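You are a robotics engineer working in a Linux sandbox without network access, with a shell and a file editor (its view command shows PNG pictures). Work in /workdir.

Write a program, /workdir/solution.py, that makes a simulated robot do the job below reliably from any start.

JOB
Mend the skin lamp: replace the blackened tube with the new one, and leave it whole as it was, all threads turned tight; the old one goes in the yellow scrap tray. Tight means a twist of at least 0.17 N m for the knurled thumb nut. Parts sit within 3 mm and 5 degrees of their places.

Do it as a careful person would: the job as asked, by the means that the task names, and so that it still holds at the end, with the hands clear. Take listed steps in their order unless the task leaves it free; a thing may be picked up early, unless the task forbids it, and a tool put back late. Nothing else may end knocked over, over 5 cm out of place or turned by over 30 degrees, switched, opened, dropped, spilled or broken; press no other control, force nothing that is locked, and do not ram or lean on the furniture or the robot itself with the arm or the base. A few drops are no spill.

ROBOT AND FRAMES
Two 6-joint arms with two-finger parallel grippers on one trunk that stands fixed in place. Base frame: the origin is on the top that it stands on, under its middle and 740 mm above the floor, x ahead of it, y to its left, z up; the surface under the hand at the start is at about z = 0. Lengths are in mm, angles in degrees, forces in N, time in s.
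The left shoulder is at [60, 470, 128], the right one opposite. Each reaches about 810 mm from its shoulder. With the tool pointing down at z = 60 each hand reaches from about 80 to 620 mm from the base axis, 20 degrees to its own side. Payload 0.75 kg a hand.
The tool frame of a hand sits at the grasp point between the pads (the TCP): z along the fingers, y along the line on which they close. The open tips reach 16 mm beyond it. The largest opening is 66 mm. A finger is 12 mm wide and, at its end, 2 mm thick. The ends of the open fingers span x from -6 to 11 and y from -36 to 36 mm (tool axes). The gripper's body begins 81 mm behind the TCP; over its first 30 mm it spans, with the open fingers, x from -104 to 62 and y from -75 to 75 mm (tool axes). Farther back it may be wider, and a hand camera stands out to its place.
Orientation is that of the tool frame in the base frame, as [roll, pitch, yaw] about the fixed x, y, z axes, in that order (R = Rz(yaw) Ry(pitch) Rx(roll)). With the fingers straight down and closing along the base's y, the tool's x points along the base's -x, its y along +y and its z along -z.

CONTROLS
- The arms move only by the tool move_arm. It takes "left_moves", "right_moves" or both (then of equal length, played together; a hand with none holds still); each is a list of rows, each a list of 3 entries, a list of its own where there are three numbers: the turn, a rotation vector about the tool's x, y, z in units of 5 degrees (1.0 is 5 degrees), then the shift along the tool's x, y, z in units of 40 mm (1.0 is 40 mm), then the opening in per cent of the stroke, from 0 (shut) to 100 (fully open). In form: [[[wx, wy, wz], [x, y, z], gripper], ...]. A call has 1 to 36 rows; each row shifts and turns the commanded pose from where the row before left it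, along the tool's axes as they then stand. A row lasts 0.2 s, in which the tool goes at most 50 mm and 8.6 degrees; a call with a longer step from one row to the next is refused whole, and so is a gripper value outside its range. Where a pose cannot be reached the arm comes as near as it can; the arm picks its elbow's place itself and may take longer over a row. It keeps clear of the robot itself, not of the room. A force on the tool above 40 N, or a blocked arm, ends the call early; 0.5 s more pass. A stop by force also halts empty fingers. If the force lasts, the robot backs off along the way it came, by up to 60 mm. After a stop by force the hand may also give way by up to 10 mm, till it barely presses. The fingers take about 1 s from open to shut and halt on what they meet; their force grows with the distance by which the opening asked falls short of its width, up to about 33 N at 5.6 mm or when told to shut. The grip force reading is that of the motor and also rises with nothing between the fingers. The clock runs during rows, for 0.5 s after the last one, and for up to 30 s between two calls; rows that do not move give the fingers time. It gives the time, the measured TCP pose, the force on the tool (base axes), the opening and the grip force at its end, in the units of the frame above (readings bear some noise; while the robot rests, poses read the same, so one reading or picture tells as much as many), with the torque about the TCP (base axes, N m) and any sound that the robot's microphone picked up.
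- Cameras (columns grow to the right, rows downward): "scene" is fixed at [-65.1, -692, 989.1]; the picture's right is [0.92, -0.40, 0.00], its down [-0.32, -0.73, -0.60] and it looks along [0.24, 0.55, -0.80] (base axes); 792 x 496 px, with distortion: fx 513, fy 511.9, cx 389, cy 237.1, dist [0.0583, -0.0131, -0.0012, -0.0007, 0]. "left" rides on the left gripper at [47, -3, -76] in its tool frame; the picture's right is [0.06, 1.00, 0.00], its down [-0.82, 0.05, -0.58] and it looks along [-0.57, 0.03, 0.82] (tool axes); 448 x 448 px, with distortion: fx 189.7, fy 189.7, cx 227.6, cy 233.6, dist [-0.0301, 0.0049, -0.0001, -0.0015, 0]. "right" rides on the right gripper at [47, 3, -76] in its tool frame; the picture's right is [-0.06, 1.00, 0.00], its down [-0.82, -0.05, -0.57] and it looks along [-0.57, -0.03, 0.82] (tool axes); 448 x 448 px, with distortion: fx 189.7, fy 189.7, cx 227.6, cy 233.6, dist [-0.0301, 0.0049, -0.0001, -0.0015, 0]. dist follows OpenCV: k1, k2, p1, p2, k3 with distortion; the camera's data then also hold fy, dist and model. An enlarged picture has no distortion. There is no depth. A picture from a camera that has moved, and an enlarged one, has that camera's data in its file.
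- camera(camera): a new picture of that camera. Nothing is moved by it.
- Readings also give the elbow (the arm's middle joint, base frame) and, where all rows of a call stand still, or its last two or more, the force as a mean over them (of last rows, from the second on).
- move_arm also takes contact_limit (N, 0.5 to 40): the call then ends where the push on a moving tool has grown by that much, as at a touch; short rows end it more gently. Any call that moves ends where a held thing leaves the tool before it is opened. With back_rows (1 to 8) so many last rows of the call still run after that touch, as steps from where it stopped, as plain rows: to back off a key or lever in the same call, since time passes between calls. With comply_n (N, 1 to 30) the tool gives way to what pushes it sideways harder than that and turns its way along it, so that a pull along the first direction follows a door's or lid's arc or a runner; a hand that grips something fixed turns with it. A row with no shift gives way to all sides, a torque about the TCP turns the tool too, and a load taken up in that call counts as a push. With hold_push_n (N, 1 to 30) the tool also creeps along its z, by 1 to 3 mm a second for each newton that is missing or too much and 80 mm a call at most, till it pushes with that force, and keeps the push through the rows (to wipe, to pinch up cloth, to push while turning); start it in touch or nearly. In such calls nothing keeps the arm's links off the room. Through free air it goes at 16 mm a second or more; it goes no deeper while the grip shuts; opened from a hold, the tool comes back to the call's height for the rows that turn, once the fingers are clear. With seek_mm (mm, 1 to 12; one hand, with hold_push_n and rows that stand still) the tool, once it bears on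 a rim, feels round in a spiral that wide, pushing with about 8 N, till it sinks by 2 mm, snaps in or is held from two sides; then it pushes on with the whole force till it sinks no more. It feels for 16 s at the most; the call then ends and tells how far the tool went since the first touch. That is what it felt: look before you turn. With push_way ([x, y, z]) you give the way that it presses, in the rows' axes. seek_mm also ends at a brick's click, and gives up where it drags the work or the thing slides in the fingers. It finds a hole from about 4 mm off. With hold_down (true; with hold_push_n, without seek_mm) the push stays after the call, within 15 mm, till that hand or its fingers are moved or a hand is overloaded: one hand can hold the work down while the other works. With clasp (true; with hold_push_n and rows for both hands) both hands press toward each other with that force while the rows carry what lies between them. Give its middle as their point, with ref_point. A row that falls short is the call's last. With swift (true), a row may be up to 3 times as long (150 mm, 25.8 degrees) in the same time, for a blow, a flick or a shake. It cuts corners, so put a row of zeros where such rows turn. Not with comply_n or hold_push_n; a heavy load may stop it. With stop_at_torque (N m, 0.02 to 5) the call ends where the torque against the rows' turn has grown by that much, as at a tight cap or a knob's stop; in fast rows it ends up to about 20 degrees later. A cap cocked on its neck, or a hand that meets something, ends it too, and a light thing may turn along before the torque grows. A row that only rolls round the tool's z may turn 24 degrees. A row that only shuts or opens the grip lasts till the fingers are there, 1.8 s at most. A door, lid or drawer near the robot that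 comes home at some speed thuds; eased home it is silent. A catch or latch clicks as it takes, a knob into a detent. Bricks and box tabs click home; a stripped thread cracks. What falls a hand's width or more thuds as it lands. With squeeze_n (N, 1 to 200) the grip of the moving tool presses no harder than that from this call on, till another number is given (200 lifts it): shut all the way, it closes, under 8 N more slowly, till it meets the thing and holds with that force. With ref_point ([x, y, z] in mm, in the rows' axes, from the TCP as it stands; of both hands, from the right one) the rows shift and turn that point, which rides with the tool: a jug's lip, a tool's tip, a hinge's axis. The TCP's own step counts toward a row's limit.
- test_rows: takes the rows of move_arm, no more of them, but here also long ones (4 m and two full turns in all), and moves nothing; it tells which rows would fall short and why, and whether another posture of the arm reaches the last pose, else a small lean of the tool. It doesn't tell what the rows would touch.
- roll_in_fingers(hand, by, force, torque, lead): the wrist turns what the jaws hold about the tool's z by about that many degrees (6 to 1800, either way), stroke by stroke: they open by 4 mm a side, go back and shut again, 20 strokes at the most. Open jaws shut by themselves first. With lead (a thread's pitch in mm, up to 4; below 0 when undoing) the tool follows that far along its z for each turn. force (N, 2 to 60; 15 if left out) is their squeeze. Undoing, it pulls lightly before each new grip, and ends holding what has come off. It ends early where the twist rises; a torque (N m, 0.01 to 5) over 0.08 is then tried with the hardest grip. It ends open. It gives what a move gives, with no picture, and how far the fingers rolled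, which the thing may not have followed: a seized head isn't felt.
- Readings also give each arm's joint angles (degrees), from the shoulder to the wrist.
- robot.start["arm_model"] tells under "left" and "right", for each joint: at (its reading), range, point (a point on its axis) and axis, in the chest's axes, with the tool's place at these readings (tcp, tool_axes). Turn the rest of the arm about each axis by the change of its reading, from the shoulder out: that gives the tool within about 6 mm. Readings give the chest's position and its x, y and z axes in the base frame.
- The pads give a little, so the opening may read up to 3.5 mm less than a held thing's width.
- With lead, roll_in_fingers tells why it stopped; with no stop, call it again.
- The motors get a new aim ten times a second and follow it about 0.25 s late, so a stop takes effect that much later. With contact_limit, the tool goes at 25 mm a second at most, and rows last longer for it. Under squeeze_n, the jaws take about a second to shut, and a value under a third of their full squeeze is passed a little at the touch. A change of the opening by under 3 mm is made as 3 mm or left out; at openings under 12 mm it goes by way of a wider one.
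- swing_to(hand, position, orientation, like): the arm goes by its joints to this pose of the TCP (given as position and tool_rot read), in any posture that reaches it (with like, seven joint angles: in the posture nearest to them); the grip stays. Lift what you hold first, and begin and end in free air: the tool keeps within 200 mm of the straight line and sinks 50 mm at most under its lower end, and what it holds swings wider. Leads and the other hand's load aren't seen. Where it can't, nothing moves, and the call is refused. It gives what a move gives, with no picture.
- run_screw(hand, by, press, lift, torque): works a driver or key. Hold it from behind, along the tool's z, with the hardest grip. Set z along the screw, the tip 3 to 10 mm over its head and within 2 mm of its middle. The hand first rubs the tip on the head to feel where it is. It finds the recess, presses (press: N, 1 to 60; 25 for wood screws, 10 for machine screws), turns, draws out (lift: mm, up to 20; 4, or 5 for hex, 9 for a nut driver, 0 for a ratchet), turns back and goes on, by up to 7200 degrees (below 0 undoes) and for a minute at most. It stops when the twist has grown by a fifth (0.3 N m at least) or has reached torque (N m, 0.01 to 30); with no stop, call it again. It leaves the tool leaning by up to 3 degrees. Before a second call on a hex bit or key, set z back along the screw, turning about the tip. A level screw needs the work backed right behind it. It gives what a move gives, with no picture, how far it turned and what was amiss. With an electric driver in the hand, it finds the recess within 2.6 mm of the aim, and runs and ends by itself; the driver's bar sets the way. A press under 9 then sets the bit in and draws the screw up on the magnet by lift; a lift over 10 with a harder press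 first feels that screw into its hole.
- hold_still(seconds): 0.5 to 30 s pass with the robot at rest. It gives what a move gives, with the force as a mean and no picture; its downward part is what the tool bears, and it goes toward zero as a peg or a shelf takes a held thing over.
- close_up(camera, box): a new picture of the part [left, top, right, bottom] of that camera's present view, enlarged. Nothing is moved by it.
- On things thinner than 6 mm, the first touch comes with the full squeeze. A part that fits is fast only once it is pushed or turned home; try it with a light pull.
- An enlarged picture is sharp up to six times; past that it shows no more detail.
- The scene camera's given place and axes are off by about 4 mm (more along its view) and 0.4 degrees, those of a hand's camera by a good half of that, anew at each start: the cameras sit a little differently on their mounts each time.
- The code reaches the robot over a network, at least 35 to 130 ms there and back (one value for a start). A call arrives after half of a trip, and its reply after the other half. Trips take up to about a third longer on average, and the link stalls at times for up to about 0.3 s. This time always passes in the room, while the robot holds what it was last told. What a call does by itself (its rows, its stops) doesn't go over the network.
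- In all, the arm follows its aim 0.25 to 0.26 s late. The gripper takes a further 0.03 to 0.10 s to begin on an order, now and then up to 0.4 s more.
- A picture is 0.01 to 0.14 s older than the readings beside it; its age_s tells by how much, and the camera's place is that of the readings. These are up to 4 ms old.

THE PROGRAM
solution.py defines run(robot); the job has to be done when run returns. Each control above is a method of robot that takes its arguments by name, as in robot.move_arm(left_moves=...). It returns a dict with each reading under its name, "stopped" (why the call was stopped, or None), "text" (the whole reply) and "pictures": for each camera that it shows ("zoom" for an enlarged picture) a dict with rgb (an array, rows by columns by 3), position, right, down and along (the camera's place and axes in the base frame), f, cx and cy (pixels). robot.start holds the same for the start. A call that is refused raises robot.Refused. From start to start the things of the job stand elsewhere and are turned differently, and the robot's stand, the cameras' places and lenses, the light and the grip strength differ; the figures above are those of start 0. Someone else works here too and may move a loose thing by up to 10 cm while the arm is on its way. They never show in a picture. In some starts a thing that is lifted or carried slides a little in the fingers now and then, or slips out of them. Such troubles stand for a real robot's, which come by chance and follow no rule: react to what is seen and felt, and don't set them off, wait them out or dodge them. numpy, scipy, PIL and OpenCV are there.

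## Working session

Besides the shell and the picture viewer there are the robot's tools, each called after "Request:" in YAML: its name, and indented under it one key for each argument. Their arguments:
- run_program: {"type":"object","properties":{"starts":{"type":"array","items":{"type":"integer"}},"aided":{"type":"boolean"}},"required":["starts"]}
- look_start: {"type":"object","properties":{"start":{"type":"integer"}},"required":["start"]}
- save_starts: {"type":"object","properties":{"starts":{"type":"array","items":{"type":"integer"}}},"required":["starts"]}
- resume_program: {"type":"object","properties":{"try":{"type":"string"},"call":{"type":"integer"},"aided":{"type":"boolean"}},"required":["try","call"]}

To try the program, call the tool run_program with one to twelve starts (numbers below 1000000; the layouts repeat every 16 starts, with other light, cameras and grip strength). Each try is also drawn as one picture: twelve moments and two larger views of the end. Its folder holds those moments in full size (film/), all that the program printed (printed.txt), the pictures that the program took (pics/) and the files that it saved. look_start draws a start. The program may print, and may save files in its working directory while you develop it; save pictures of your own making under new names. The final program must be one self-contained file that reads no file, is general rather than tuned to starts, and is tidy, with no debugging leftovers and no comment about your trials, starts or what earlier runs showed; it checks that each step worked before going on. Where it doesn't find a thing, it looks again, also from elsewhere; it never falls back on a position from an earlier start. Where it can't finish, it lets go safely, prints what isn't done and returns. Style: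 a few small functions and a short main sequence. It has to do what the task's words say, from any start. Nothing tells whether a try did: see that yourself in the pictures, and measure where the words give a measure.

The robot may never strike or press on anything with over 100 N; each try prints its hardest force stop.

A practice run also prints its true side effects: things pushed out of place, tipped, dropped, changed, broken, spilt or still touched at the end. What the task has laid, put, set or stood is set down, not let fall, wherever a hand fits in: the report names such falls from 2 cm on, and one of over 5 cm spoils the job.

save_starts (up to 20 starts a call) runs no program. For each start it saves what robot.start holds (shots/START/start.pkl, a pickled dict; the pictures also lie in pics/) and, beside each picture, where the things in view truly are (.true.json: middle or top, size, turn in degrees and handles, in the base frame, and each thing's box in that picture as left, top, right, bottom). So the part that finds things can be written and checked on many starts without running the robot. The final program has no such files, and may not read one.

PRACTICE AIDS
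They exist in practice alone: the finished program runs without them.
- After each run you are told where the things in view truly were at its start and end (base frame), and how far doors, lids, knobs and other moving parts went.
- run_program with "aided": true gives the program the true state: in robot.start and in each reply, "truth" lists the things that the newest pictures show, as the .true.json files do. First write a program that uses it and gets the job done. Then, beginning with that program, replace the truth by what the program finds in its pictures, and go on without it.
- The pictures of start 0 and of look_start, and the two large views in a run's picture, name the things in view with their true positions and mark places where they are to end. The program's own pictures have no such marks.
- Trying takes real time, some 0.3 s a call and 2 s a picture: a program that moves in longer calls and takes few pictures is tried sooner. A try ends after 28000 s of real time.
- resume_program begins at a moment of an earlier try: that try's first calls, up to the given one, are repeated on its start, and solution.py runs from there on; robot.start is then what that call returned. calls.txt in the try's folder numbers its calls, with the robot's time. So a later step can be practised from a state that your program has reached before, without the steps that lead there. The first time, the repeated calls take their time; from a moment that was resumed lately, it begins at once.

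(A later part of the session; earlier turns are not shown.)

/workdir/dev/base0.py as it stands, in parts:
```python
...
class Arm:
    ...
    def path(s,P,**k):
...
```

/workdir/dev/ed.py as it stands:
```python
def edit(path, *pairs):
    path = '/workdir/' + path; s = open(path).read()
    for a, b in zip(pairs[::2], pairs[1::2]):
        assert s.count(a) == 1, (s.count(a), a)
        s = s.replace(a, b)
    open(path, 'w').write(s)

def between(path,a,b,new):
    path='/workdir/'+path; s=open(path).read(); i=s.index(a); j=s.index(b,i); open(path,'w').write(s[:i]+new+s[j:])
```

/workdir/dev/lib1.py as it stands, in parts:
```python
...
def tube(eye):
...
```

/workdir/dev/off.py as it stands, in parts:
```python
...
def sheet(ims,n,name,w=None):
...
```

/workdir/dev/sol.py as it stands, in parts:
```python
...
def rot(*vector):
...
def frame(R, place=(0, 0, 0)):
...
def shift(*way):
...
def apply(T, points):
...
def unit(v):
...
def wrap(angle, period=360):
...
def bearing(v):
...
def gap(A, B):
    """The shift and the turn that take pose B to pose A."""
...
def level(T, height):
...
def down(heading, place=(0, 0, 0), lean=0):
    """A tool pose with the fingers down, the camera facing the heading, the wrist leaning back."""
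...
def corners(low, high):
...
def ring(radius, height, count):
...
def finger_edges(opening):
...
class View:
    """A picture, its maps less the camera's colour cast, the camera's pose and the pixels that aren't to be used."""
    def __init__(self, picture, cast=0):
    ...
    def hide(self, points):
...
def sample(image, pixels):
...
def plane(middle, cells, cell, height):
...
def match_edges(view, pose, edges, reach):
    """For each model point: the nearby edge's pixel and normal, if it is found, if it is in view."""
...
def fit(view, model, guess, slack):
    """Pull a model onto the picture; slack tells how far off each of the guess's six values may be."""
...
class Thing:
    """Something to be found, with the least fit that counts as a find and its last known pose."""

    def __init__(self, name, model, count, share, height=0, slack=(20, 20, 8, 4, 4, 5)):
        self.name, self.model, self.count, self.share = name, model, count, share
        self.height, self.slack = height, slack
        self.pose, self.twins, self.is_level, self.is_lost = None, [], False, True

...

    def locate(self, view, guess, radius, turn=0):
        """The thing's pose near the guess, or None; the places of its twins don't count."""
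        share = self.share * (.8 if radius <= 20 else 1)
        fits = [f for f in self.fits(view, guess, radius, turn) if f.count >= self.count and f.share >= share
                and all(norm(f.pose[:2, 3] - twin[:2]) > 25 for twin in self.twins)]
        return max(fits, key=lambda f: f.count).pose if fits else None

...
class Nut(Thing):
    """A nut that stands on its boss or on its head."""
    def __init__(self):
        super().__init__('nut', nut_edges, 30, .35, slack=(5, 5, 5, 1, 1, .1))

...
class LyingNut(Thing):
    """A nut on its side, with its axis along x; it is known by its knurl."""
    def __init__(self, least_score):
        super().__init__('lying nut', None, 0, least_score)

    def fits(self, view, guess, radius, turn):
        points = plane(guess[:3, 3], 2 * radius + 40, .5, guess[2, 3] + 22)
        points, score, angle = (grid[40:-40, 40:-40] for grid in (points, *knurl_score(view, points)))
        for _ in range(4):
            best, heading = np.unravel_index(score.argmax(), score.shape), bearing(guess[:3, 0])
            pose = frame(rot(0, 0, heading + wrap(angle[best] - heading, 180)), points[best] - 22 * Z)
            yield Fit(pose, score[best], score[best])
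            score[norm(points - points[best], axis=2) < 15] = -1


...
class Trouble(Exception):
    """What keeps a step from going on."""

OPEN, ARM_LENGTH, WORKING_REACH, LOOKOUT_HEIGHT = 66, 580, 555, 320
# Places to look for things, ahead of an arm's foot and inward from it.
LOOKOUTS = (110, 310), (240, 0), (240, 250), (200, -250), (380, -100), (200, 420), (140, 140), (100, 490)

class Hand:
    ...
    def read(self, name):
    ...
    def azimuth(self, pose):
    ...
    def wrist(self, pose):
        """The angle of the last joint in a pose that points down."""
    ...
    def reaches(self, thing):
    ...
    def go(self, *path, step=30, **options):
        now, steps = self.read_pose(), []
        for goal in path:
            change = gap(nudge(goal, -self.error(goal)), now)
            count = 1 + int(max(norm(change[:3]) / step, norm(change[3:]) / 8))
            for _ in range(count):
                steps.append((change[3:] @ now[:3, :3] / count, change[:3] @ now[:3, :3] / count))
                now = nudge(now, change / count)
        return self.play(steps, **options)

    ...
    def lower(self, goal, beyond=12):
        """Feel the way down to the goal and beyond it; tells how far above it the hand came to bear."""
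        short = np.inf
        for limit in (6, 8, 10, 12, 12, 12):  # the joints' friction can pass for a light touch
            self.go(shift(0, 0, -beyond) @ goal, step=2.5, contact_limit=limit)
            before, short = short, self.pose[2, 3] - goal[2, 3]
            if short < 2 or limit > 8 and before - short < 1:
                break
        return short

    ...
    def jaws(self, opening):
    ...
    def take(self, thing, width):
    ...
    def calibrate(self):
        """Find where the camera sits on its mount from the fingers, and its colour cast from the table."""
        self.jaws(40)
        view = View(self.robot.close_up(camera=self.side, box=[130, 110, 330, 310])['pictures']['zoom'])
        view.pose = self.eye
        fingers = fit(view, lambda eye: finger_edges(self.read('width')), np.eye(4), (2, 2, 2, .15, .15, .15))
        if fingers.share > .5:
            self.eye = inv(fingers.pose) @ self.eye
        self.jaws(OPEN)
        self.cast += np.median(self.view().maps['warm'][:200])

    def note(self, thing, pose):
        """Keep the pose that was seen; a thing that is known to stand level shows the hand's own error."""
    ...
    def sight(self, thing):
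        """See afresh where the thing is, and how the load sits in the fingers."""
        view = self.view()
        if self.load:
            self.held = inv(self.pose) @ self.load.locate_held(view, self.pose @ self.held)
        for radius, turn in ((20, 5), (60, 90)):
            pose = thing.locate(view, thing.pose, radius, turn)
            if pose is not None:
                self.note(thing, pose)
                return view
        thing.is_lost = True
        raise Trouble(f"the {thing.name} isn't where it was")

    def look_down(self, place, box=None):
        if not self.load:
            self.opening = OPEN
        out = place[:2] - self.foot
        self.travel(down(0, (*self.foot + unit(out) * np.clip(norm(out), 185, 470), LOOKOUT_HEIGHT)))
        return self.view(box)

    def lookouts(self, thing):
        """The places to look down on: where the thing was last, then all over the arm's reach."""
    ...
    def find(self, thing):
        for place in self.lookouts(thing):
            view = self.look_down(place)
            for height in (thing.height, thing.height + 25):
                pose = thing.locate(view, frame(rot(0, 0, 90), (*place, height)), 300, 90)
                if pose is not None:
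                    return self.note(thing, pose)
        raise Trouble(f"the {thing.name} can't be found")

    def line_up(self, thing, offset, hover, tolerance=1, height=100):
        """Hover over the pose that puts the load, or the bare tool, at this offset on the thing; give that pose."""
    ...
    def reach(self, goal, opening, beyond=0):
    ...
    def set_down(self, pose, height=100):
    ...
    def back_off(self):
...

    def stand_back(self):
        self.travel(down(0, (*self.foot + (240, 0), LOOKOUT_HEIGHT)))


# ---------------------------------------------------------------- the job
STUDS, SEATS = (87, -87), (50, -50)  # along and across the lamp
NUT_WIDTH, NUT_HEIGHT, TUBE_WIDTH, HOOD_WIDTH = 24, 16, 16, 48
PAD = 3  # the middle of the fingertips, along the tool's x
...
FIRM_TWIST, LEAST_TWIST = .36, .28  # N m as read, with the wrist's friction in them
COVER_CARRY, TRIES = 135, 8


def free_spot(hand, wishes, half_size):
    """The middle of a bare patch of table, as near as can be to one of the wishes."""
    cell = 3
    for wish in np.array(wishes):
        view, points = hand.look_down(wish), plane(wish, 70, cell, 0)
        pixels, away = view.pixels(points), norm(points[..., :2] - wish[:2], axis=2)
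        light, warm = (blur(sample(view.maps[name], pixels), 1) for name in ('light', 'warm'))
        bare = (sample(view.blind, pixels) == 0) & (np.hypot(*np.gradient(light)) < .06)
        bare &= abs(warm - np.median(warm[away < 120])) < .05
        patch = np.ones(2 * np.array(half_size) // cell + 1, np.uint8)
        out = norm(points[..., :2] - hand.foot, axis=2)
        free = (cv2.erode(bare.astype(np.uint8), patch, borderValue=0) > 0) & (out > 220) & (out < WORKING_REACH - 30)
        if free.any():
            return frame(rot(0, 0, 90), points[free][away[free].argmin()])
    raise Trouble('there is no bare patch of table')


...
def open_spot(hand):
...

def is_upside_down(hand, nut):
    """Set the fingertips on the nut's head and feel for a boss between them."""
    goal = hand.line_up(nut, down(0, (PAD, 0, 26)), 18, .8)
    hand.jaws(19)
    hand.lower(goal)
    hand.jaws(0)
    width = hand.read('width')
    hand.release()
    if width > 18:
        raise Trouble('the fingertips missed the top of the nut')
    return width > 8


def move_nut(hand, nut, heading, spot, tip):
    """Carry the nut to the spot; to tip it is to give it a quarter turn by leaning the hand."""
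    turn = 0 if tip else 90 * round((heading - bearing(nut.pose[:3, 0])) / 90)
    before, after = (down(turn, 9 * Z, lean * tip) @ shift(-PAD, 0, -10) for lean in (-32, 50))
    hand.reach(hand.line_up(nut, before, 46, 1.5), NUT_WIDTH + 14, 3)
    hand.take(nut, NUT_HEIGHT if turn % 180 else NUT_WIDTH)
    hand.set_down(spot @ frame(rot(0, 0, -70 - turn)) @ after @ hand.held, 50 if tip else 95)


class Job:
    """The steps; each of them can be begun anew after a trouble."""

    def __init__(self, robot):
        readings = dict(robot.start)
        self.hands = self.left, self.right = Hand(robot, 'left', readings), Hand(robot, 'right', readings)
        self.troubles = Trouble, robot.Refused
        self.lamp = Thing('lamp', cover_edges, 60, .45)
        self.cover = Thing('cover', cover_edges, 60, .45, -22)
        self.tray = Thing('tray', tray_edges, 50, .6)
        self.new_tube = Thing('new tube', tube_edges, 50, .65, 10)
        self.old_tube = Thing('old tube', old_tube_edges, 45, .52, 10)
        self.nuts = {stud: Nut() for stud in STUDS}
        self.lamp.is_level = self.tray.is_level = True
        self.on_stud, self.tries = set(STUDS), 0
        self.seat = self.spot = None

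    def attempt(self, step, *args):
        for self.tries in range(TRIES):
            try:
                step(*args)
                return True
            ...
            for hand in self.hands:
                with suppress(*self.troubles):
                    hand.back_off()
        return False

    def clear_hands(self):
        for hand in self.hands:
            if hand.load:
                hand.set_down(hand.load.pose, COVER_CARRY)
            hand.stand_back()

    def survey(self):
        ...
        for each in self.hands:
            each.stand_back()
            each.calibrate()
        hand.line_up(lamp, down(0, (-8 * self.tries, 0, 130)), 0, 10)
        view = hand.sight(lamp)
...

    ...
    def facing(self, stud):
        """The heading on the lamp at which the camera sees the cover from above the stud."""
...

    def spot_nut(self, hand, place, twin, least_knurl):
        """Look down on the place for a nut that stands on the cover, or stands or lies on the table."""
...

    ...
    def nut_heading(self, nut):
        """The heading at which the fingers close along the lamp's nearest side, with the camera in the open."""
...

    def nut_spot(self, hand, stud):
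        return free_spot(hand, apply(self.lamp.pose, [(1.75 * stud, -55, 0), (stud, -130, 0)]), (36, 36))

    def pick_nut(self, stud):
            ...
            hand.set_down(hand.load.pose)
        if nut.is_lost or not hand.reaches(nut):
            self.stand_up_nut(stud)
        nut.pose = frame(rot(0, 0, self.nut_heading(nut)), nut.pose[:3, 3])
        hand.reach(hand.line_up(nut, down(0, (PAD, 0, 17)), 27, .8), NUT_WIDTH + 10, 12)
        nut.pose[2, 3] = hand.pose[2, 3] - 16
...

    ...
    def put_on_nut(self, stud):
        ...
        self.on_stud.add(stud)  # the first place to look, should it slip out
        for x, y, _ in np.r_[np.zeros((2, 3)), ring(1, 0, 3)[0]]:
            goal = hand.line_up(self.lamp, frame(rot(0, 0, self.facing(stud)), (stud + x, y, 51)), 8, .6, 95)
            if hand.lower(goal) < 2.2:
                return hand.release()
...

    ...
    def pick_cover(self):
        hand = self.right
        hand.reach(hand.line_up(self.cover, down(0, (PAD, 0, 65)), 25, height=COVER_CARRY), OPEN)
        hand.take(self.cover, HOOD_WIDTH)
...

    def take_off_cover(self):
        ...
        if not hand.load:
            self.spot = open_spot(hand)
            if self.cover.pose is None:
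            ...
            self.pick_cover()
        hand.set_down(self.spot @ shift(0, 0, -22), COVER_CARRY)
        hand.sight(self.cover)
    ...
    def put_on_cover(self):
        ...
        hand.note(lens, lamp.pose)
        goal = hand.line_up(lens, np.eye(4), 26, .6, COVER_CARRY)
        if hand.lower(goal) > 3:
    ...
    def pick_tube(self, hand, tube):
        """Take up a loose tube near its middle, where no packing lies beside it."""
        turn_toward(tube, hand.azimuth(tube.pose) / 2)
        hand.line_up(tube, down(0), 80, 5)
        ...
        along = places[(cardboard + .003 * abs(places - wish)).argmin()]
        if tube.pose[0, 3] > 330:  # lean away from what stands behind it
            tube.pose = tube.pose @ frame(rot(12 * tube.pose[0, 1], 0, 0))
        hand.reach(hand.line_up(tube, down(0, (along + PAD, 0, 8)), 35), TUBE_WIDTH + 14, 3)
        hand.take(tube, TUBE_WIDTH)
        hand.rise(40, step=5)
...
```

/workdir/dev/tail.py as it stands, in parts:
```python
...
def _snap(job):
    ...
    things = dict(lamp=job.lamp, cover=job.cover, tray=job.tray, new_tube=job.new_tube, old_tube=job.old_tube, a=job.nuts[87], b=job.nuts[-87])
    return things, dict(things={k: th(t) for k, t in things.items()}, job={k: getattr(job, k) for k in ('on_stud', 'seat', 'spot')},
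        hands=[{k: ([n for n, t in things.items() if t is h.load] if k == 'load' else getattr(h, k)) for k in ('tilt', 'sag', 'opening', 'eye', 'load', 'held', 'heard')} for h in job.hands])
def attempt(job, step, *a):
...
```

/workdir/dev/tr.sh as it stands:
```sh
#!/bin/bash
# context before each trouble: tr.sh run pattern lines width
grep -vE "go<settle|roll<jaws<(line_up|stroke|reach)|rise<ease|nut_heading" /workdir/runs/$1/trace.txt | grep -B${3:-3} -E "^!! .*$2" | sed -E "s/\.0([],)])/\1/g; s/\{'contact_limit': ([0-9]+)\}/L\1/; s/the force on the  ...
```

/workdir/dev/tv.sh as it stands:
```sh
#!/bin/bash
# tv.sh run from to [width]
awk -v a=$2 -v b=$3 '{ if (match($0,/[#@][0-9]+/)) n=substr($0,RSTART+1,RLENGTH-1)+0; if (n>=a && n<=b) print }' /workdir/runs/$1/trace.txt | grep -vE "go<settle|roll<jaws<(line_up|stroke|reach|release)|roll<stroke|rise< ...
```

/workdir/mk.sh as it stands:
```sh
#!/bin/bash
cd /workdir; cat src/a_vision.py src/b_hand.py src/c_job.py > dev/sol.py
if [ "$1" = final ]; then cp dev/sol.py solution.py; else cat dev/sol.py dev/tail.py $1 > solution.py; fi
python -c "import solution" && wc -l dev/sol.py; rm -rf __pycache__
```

```bash
cd /workdir && dev/tr.sh 028_start103 "tray" 7 170; grep -A6 "TROUBLE" runs/028_start103/trace.txt | cut -c1-150; dev/tr.sh 028_start110 "cover" 9 170;  grep -A7 "TROUBLE" runs/028_start110/trace.txt | cut -c1-150; grep -h " 300 \[" runs/028*/trace.txt | sed -E 's/ *@[0-9]+ //; s/300 \[[^]]*\]//' | sort | awk '{printf "%s; ", $0}' | sed 's/\[\]//g; s/  */ /g'; dev/tv.sh 028_start100 293 312 150
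```

```text
 #200 384.1 l go<rise<scrap_tube [181.2,-98.2,65.5] J -13.4 F [0.5,-3.5,-5.7] w 14.3 
 #201 388.7 l go<travel<line_up [261.6,195.9,108.5] J -47.5 F [6,-7.2,-1.6] w 14.3 
 @202 old tube 10 [263.7,142.5,100.6,-1.4,-0.1,91.8] [(50,0.71),(49,0.6)] []
 @202 tray 20 [254.5,158.7,-6,0.1,0.8,89.9] [(101,0.88),(65,0.62)] []
 @205 old tube 10 [254.9,162.5,61.2,1.4,0.2,90.1] [(65,0.92),(63,0.9)] []
 @205 tray 20 None [(48,0.59),(8,0.1)] []
 @205 tray 60 None [(48,0.59),(22,0.21)] []
!! TROUBLE ("the tray isn't where it was",) #205
!! TROUBLE ("the tray isn't where it was",) #205
  #206 396.5 l go<rise<back_off [252.3, 215.2, 90.5] J -51.0 F [0.6, -1.3, -8.0] Mz 0.1 w 14.3   
  #207 397.5 r roll<jaws<release [149.0, -214.8, 95.9] J 141.6 F [0.3, 3.8, -5.4] Mz 0.01 w 14.0   
  #208 400.0 r go<rise<release [148.1, -215.4, 135.2] J 142.7 F [0.2, 1.2, -5.6] Mz -0.05 w 14.0   
== scrap_tube [] #208
  #209 401.4 l go<rise<scrap_tube [252.9, 214.8, 120.9] J -49.4 F [-0.4, -1.4, -7.3] Mz 0.11 w 14.3   
  #210 407.6 l go<travel<look_down [257.7, 159.3, 320.3] J 58.3 F [-5.4, 8.4, -9.4] Mz -0.06 w 14.3   
 lined lamp [-0.8 0.21 0.89 -0.06 -0.29 0.1 ] held [0,0,0,0,0,0]
== put_on_cover [] #319
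== pick_cover [] #319
 #321 599.8 r go<travel<line_up [301.8,-726,125] J -139.0 F [-6.4,7.3,-2.8] w 65.6 
 @322 cover 20 [304.2,-729.5,-20.8,0.3,-0.5,90.7] [(348,0.76),(73,0.16)] []
 @326 cover 20 [281.2,-718.4,-21.6,0,-1.2,90.9] [(145,0.37),(57,0.15)] []
 #327 609.4 r go<travel<line_up [280.4,-716.1,128] J -141.4 F [7.6,-7.8,2] w 65.6 
 @328 cover 20 None [(117,0.25),(1,0)] []
 @328 cover 60 None [(117,0.25),(104,0.22)] []
!! TROUBLE ("the cover isn't where it was",) #328
!! TROUBLE ("the cover isn't where it was",) #328
  #329 610.9 r roll<jaws<release [280.4, -716.1, 127.8] J -141.4 F [7.6, -8.5, 1.7] Mz 0.03 w 65.6   
  #330 613.4 r go<rise<release [277.4, -712.3, 163.1] J -141.1 F [0.3, -0.5, -6.0] Mz -0.01 w 65.6   
== put_on_cover [] #330
== pick_cover [] #330
  #331 619.0 r go<travel<look_down [278.7, -717.1, 325.6] J -49.2 F [-0.7, 3.1, -2.9] Mz -0.02 w 65.6   
  @332 cover 300 [381.8, -713.8, -19.5, 0.4, -0.7, 93.0] [(496, 0.88), (264, 0.49)] []
  #333 620.4 r roll<jaws<line_up [278.7, -717.1, 325.6] J -49.2 F [-1.7, 2.0, -2.3] Mz 0.0 w 65.6   
cover [(496, 0.88), (264, 0.49)] ; lamp [(467, 0.83), (268, 0.47)] ; lamp [(474, 0.84), (268, 0.47)] ; lamp [(478, 0.84), (270, 0.48)] ; lamp [(479, 0.85), (268, 0.47)] ; lamp [(484, 0.86), (271, 0.48)] ; lamp [(485, 0.86), (275, 0.49)] ; lamp [(487, 0.86), (276, 0.49)] ; lamp [(490, 0.87), (278, 0.49)] ; lamp [(491, 0.87), (275, 0.49)] ; lamp [(494, 0.87), (277, 0.49)] ; lamp [(496, 0.88), (280, 0.49)] ; lamp [(497, 0.88), (278, 0.49)] ; new tube [(100, 0.96), (36, 0.35)] ; new tube [(100, 0.96), (41, 0.39)] ; new tube [(100, 0.96), (42, 0.4)] ; new tube [(102, 0.98), (46, 0.44)] ; new tube [(71, 0.68), (59, 0.57)] ; new tube [(76, 0.84), (53, 0.51)] ; new tube [(79, 0.76), (54, 0.52)] ; new tube [(87, 0.98), (86, 0.93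)] ; new tube [(96, 0.92), (81, 0.78)] ; new tube [(98, 0.94), (81, 0.78)] ; new tube [(98, 0.94), (89, 0.86)] ; tray [(137, 0.83), (63, 0.38)] ; tray [(151, 0.91), (77, 0.5)] ; tray [(153, 0.92), (83, 0.5)] ; tray [(154, 0.93), (78, 0.47)] ; tray [(158, 0.95), (82, 0.55)] ; tray [(159, 0.96), (84, 0.55)] ; tray [(159, 0.96), (84, 0.57)] ; tray [(160, 0.96), (81, 0.49)] ; tray [(160, 0.96), (83, 0.55)] ; tray [(161, 0.97), (84, 0.56)] ; tray [(162, 0.98), (83, 0.54)] ; tray [(163, 0.98), (83, 0.5)] ; #294 r go<travel<line_up [189.2,26,106.9] w 64.4 
 @295 nut 20 [188.4,24.1,-2.7,-0.1,0.1,90] [(64,0.8)] []
 @300 nut 20 None [] []
 @300 nut 60 None [] []
!! TROUBLE ("the nut isn't where it was",) #300
#302 r go<rise<release [187.8,24.3,85.1] w 64.4 
== run_down_nut [87] #302
== put_on_nut [87] #302
== pick_nut [87] #302
== stand_up_nut [87] #302
#303 r go<travel<look_down [269.1,-559.7,311] w 64.4 
#304 r go<travel<look_down [298.1,-744.4,300.8] w 64.4 
== find_nut [87] #305
== clear_hands [] #305
#306 l go<travel<stand_back [298.6,470,317] w 24.2 
#307 r go<travel<stand_back [303.3,-471,316.1] w 64.4 
== spot_nut [0.72] #307
#308 r go<travel<look_down [178.9,-15.4,260] w 64.4 
 @309 nut 170 None [(18,0.23)] []
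 @309 nut 170 [272.3,0.5,-2.3,-0,0.2,90] [(47,0.59)] []
#310 l go<travel<stand_back [300.4,470.1,317.6] w 24.2 
#312 r go<travel<line_up [269.1,4.3,100.4] w 64.4 
```

```bash
cd /workdir && cp -r src src_v2 && python - <<'E'
import sys; sys.path.insert(0,'dev')
from ed import *
edit('src/b_hand.py',
'''    def __init__(self, name, model, count, share, height=0, slack=(20, 20, 8, 4, 4, 5)):
        self.name, self.model, self.count, self.share = name, model, count, share
        self.height, self.slack = height, slack
''','''    def __init__(self, name, model, count, share, height=0, slack=(20, 20, 8, 4, 4, 5), roam=110):
        self.name, self.model, self.count, self.share = name, model, count, share
        self.height, self.slack, self.roam = height, slack, roam
''',
'''    def locate(self, view, guess, radius, turn=0):
        """The thing's pose near the guess, or None; the places of its twins don't count."""
        share = self.share * (.8 if radius <= 20 else 1)
''','''    def locate(self, view, guess, radius, turn=0, strictness=.8):
        """The thing's pose near the guess, or None; the places of its twins don't count."""
        share = strictness * self.share
''',
"slack=(5, 5, 5, 1, 1, .1))","slack=(5, 5, 5, 1, 1, .1), roam=30)",
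"None, 0, least_score)","None, 0, least_score, roam=30)",
'''        for _ in range(4):
            best, heading = np.unravel_index(score.argmax(), score.shape), bearing(guess[:3, 0])
            pose = frame(rot(0, 0, heading + wrap(angle[best] - heading, 180)), points[best] - 22 * Z)
''','''        heading, period = bearing(guess[:3, 0]), 180 if radius > self.roam else 90
        for _ in range(4):
            best = np.unravel_index(score.argmax(), score.shape)
            pose = frame(rot(0, 0, heading + wrap(angle[best] - heading, period)), points[best] - 22 * Z)
''',
"max(norm(change[:3]) / step, norm(change[3:]) / 8))","max(norm(change[:3]) / step, norm(change[3:]) / 8, -change[2] / DESCENT))",
"OPEN, ARM_LENGTH, WORKING_REACH, LOOKOUT_HEIGHT = 66, 580, 555, 320\n","OPEN, ARM_LENGTH, WORKING_REACH, LOOKOUT_HEIGHT = 66, 580, 555, 320\nDESCENT = 12  # the most that a row goes down\n",
"for limit in (6, 8, 10, 12, 12, 12):","for limit in (6, 8, 11, 12, 12, 12):",
'''        fingers = fit(view, lambda eye: finger_edges(self.read('width')), np.eye(4), (2, 2, 2, .15, .15, .15))
        if fingers.share > .5:
            self.eye = inv(fingers.pose) @ self.eye
''','''        edges, slack = finger_edges(self.read('width')), (4, 4, 4, .15, .15, .15)
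        guesses = [shift(*self.eye[:3, :3] @ off) for off in product((-4, 0, 4), (-4, 0, 4), (-8, 0, 8))]
        fingers = max((fit(view, lambda eye: edges, guess, slack) for guess in guesses), key=lambda f: f.count)
        if fingers.share < .75:
            raise Trouble("the fingers don't show clearly")
        self.eye = inv(fingers.pose) @ self.eye
''',
'''        for radius, turn in ((20, 5), (60, 90)):
            pose = thing.locate(view, thing.pose, radius, turn)
''','''        for radius, turn, strictness in ((20, 5, 1.25), (thing.roam, 90, 1), (20, 5, .78)):
            pose = thing.locate(view, thing.pose, radius, turn, strictness)
''',
'''        for place in self.lookouts(thing):
            view = self.look_down(place)
            for height in (thing.height, thing.height + 25):
                pose = thing.locate(view, frame(rot(0, 0, 90), (*place, height)), 300, 90)
''','''        """Look all round for a sure sight of the thing, then for a fair one; it may lie on or against another."""
        for strictness, place in product((1.3, 1.15, 1), self.lookouts(thing)):
            view = self.look_down(place)
            for raised, slope in ((0, 0), (25, 0), (15, 14), (15, -14)):
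                guess = frame(rot(0, 0, 90) @ rot(0, slope, 0), (*place, thing.height + raised))
                pose = thing.locate(view, guess, 300, 90, strictness)
''',
'''    def look_down(self, place, box=None):''','''    def look_down(self, place):''',
'''        return self.view(box)
''','''        return self.view()
''',
'''    def stand_back(self):
''','''    def stand_back(self):
        if self.load:
            self.set_down(self.load.pose, HIGH_CARRY)
''',
"OPEN, ARM_LENGTH, WORKING_REACH, LOOKOUT_HEIGHT = 66, 580, 555, 320","OPEN, ARM_LENGTH, WORKING_REACH, LOOKOUT_HEIGHT, HIGH_CARRY = 66, 580, 555, 320, 135")

between('src/c_job.py','def free_spot','def is_upside_down','''def map_table(view, place, height=0):
    """Points round a place, which of them are in view, and which show bare table."""
    points = plane(place, 70, CELL, height)
    pixels, near = view.pixels(points), norm(points[..., :2] - place[:2], axis=2) < 120
    light, warm = (blur(sample(view.maps[name], pixels), 1) for name in ('light', 'warm'))
    shown, smooth = sample(view.blind, pixels) == 0, np.hypot(*np.gradient(light)) < .06
    return points, shown, shown & smooth & (abs(warm - np.median(warm[near])) < .05)


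def free_spot(hand, wishes, half_size):
    """The middle of a bare patch of table, as near as can be to one of the wishes."""
    patch = np.ones(2 * np.array(half_size) // CELL + 1, np.uint8)
    for wish in np.array(wishes):
        points, _, bare = map_table(hand.look_down(wish), wish)
        out = norm(points[..., :2] - hand.foot, axis=2)
        free = (cv2.erode(bare.astype(np.uint8), patch, borderValue=0) > 0) & (out > 220) & (out < WORKING_REACH - 30)
        if free.any():
            return frame(rot(0, 0, 90), min(points[free], key=lambda point: norm(point[:2] - wish[:2])))
    raise Trouble('there is no bare patch of table')


def find_clearing(hand):
    return free_spot(hand, hand.foot + [(240, -270), (360, -250), (330, -100), (80, -270)], (100, 125))


def crowded_side(view, place):
    """The bearing from a nut's place toward what stands closest round it."""
    points, shown, bare = map_table(view, place, place[2] + 12)
    ways = (points - place)[shown & ~bare][:, :2]
    distances = norm(ways, axis=1)
    return bearing((ways[distances > 26] / distances[distances > 26, None] ** 4).sum(0))


def turn_toward(hand, thing, heading, period):
    """Turn the thing's frame by whole periods, as near to the heading as the wrist can follow."""
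    poses = [thing.pose @ frame(rot(0, 0, turn)) for turn in range(0, 360, period)]
    thing.pose = min((pose for pose in poses if abs(hand.wrist(pose)) < 158),
                     key=lambda pose: abs(wrap(bearing(pose[:3, 0]) - heading)))


''')
between('src/c_job.py','def move_nut','class Job','''def move_nut(hand, nut, spot, leans, turn=0):
    """Carry the nut to the spot; where the hand's lean changes on the way, the nut is tipped over."""
    before, after = (down(0, 9 * Z, lean) @ shift(-PAD, 0, -10) for lean in leans)
    hand.reach(hand.line_up(nut, before, 50, 1.5), NUT_WIDTH + 14, 3)
    hand.jaws(0)
    hand.take(nut, NUT_HEIGHT if hand.read('width') < 19 else NUT_WIDTH)
    hand.set_down(frame(rot(0, 0, hand.azimuth(spot) + turn), spot[:3, 3]) @ after @ hand.held, 50 if turn else 100)


''')
between('src/c_job.py','    def spot_nut','    def nut_spot','''    def spot_nut(self, hand, place, stud, least_knurl):
        """Look down on the place for a nut that stands on the cover, or stands or lies on the table."""
        lamp = self.lamp.locate(hand.look_down(place), self.lamp.pose, self.lamp.roam, 90, 1.25)
        lamp = self.lamp.pose if lamp is None else lamp
        view = hand.view([135, 30, 315, 210])
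        view.hide(np.r_[ring(62, 0, 12)[0], ring(62, 40, 12)[0]])  # the trunk's foot
        for nut, height, (x, y) in ((Nut(), 45, (62, 62)), (Nut(), 0, (100, 76)), (LyingNut(least_knurl), 0, (0, 0))):
            view.hide(apply(lamp, corners((x, y, 45), (-x, -y, height))))
            nut.twins = [apply(lamp, -stud * X) if -stud in self.on_stud else self.nuts[-stud].pose[:3, 3]]
            pose = nut.locate(view, frame(rot(0, 0, 90), (*place, height)), 170, 0, 1)
            if pose is not None and ((abs(inv(lamp) @ pose)[:2, 3] < (100, 76)).all() if height else pose[0, 3] < 400):
                if norm((inv(lamp) @ pose)[:2, 3] - (stud, 0)) < 6:
                    self.on_stud.add(stud)
                    raise Trouble('the nut is on its stud after all')
                hand.note(nut, level(pose, pose[2, 3]))
                return nut
            for each in self.on_stud:
                view.hide(apply(lamp, ring(13, 63, 8)[0] + each * X))

    def find_nut(self, stud):
        """Search for a lost nut; gives it as it stands or lies, and the side on which it is crowded."""
        for hand, least_knurl in ((self.right, .72), (self.right, .57), (self.left, .57)):
            self.clear_hands()
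            for place in hand.lookouts(self.nuts[stud]):
                found = self.spot_nut(hand, place, stud, least_knurl)
                if found:
                    self.nuts[stud].pose = found.pose
                    return found, crowded_side(hand.view(), found.pose[:3, 3])
        raise Trouble("the nut can't be found")

    def stand_up_nut(self, stud):
        """Bring a lost nut to the clearing, and tip it over there till it stands on its boss."""
        left, right, nut = self.left, self.right, self.nuts[stud]
        for _ in range(9):
            found, crowded = self.find_nut(stud)
            stands, is_clear = isinstance(found, Nut), norm(gap(found.pose, self.clearing)[:2]) < 60
            hand, other = (right, left) if right.reaches(found) else (left, right)
            other.stand_back()
            if is_clear:
                turn_toward(hand, found, 90, 5 if stands else 180)
                if stands and not is_upside_down(hand, found):
                    return hand.note(nut, found.pose)
                move_nut(hand, found, self.clearing, (-32, 50), 68)
            else:
                turn_toward(hand, found, crowded + (0, 0, 0, 50, -50, 0, 90, -90)[self.tries], 5 if stands else 90)
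                move_nut(hand, found, self.clearing if hand is right else self.nut_spot(left, max(STUDS)), (18, 18))
            nut.pose = found.pose
        raise Trouble("the nut doesn't come to stand on its boss")

''')
edit('src/c_job.py',
"COVER_CARRY, TRIES = 135, 8","CELL, TRIES = 3, 8",
"self.seat = self.spot = None","self.seat = self.spot = self.clearing = None",
'''                    hand.back_off()
        return False
''','''                    hand.back_off()
                    if hand is self.left and hand.load is not self.old_tube:
                        hand.stand_back()
        return False
''',
'''            if hand.load:
                hand.set_down(hand.load.pose, COVER_CARRY)
''','',
'''            each.stand_back()
            each.calibrate()
''','''            each.look_down(each.foot + (240, 0) + self.tries * each.foot * (0, .08))
            each.calibrate()
        self.clearing = find_clearing(hand)
''',
"Thing('lamp', cover_edges, 60, .45)","Thing('lamp', cover_edges, 60, .55)",
"Thing('cover', cover_edges, 60, .45, -22)","Thing('cover', cover_edges, 60, .55, -22)",
"tray_edges, 50, .6","tray_edges, 35, .6",
'''        if nut.is_lost or not hand.reaches(nut):
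            self.stand_up_nut(stud)
        nut.pose = frame(rot(0, 0, self.nut_heading(nut)), nut.pose[:3, 3])
''','''        if nut.is_lost or self.tries > 1:
            self.stand_up_nut(stud)
        nut.pose = level(nut.pose, nut.pose[2, 3])
''',
'''        for x, y, _ in np.r_[np.zeros((2, 3)), ring(1, 0, 3)[0]]:
            goal = hand.line_up(self.lamp, frame(rot(0, 0, self.facing(stud)), (stud + x, y, 51)), 8, .6, 95)
''','''        for x, y, _ in np.r_[np.zeros((2, 3)), ring(1.1, 0, 3)[0], -ring(1.1, 0, 3)[0]]:
            aim = frame(rot(0, 0, self.facing(stud)), (stud, 0, 51)) @ shift(x + .4, y, 0)
            goal = hand.line_up(self.lamp, aim, 8, .6, 95)
''',
"height=COVER_CARRY","height=HIGH_CARRY",
"self.spot = open_spot(hand)","self.clearing = find_clearing(hand)",
"hand.set_down(self.spot @ shift(0, 0, -22), COVER_CARRY)","hand.set_down(self.clearing @ shift(0, 0, -22), HIGH_CARRY)",
"26, .6, COVER_CARRY","26, .6, HIGH_CARRY",
"turn_toward(tube, hand.azimuth(tube.pose) / 2)","turn_toward(hand, tube, hand.azimuth(tube.pose) / 2, 180)",
'''        if tube.pose[0, 3] > 330:  # lean away from what stands behind it
            tube.pose = tube.pose @ frame(rot(12 * tube.pose[0, 1], 0, 0))
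        hand.reach(hand.line_up(tube, down(0, (along + PAD, 0, 8)), 35), TUBE_WIDTH + 14, 3)
''','''        is_far = tube.pose[0, 3] > 330
        wall = X if is_far else unit(gap(self.lamp.pose, tube.pose)[:3])
        lean, height, spare = (30, 12, 5) if self.tries in (2, 4, 5, 7) else (12 * is_far, 8, 14)
        tube.pose = tube.pose @ frame(rot(lean * wall @ tube.pose[:3, 1], 0, 0))
        hand.reach(hand.line_up(tube, down(0, (along + PAD, 0, height)), 35), TUBE_WIDTH + spare, 3)
''',
'"""Take up a loose tube near its middle, where no packing lies beside it."""','"""Take up a loose tube where no packing lies beside it, leaning away from what it may lie against."""')
E
sed -i "s/'seat', 'spot')/'seat', 'spot', 'clearing')/; s/('tilt', 'sag', 'opening'/('tilt', 'sag', 'cast', 'opening'/" dev/tail.py; ./mk.sh dev/x2.py; python -m pyflakes dev/sol.py 2>&1 | head; awk 'length>120' dev/sol.py; python - <<'E'
import sys; sys.path.insert(0,'/workdir/dev')
from off import *
from sol import *
D=pickle.load(open('/workdir/dev/cal.pkl','rb')); ims=[]
for k in (('028_start111','right'),('028_start109','right'),('025_start40','right')):
    eye,pic,w=D[k]; v=View(pic); v.pose=eye; e=finger_edges(w)
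    f=max([fit(v,lambda eye:e,shift(*eye[:3,:3]@o),(4,4,4,.15,.15,.15)) for o in product((-4,0,4),(-4,0,4),(-8,0,8))],key=lambda f:f.count); print(f.share)
    im=(255*(pic['rgb'][:,:,::-1]/255.)**.6).astype(np.uint8).copy()
    at,n,found,sh=match_edges(v,f.pose,e[0],2)
    for p,ok in zip(v.pixels(apply(f.pose,e[0].points)),found): cv2.circle(im,tuple(int(x) for x in p.round()),1,(0,255,0) if ok else (0,0,255),-1)
    ims.append(im)
sheet(ims,3,'a',500)
E
```

```text
1082 dev/sol.py
python3.13: No module named pyflakes
0.68
0.83
0.89
```

View /workdir/v/a.png

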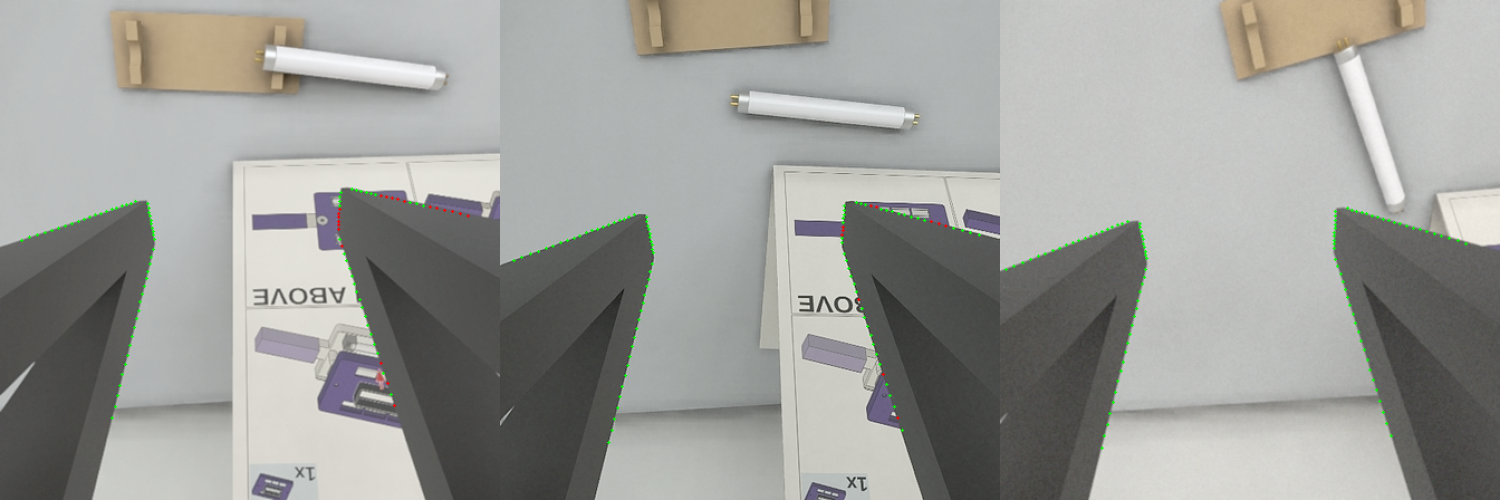

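```bash
cd /workdir && python - <<'E'
import sys; sys.path.insert(0,'dev')
from ed import *
edit('src/c_job.py',"each.foot + (240, 0) + self.tries * each.foot * (0, .08)","each.foot * (1, 1.25 + .05 * self.tries) + (240, 0)")
E
./mk.sh dev/x2.py
```

```text
1082 dev/sol.py
```

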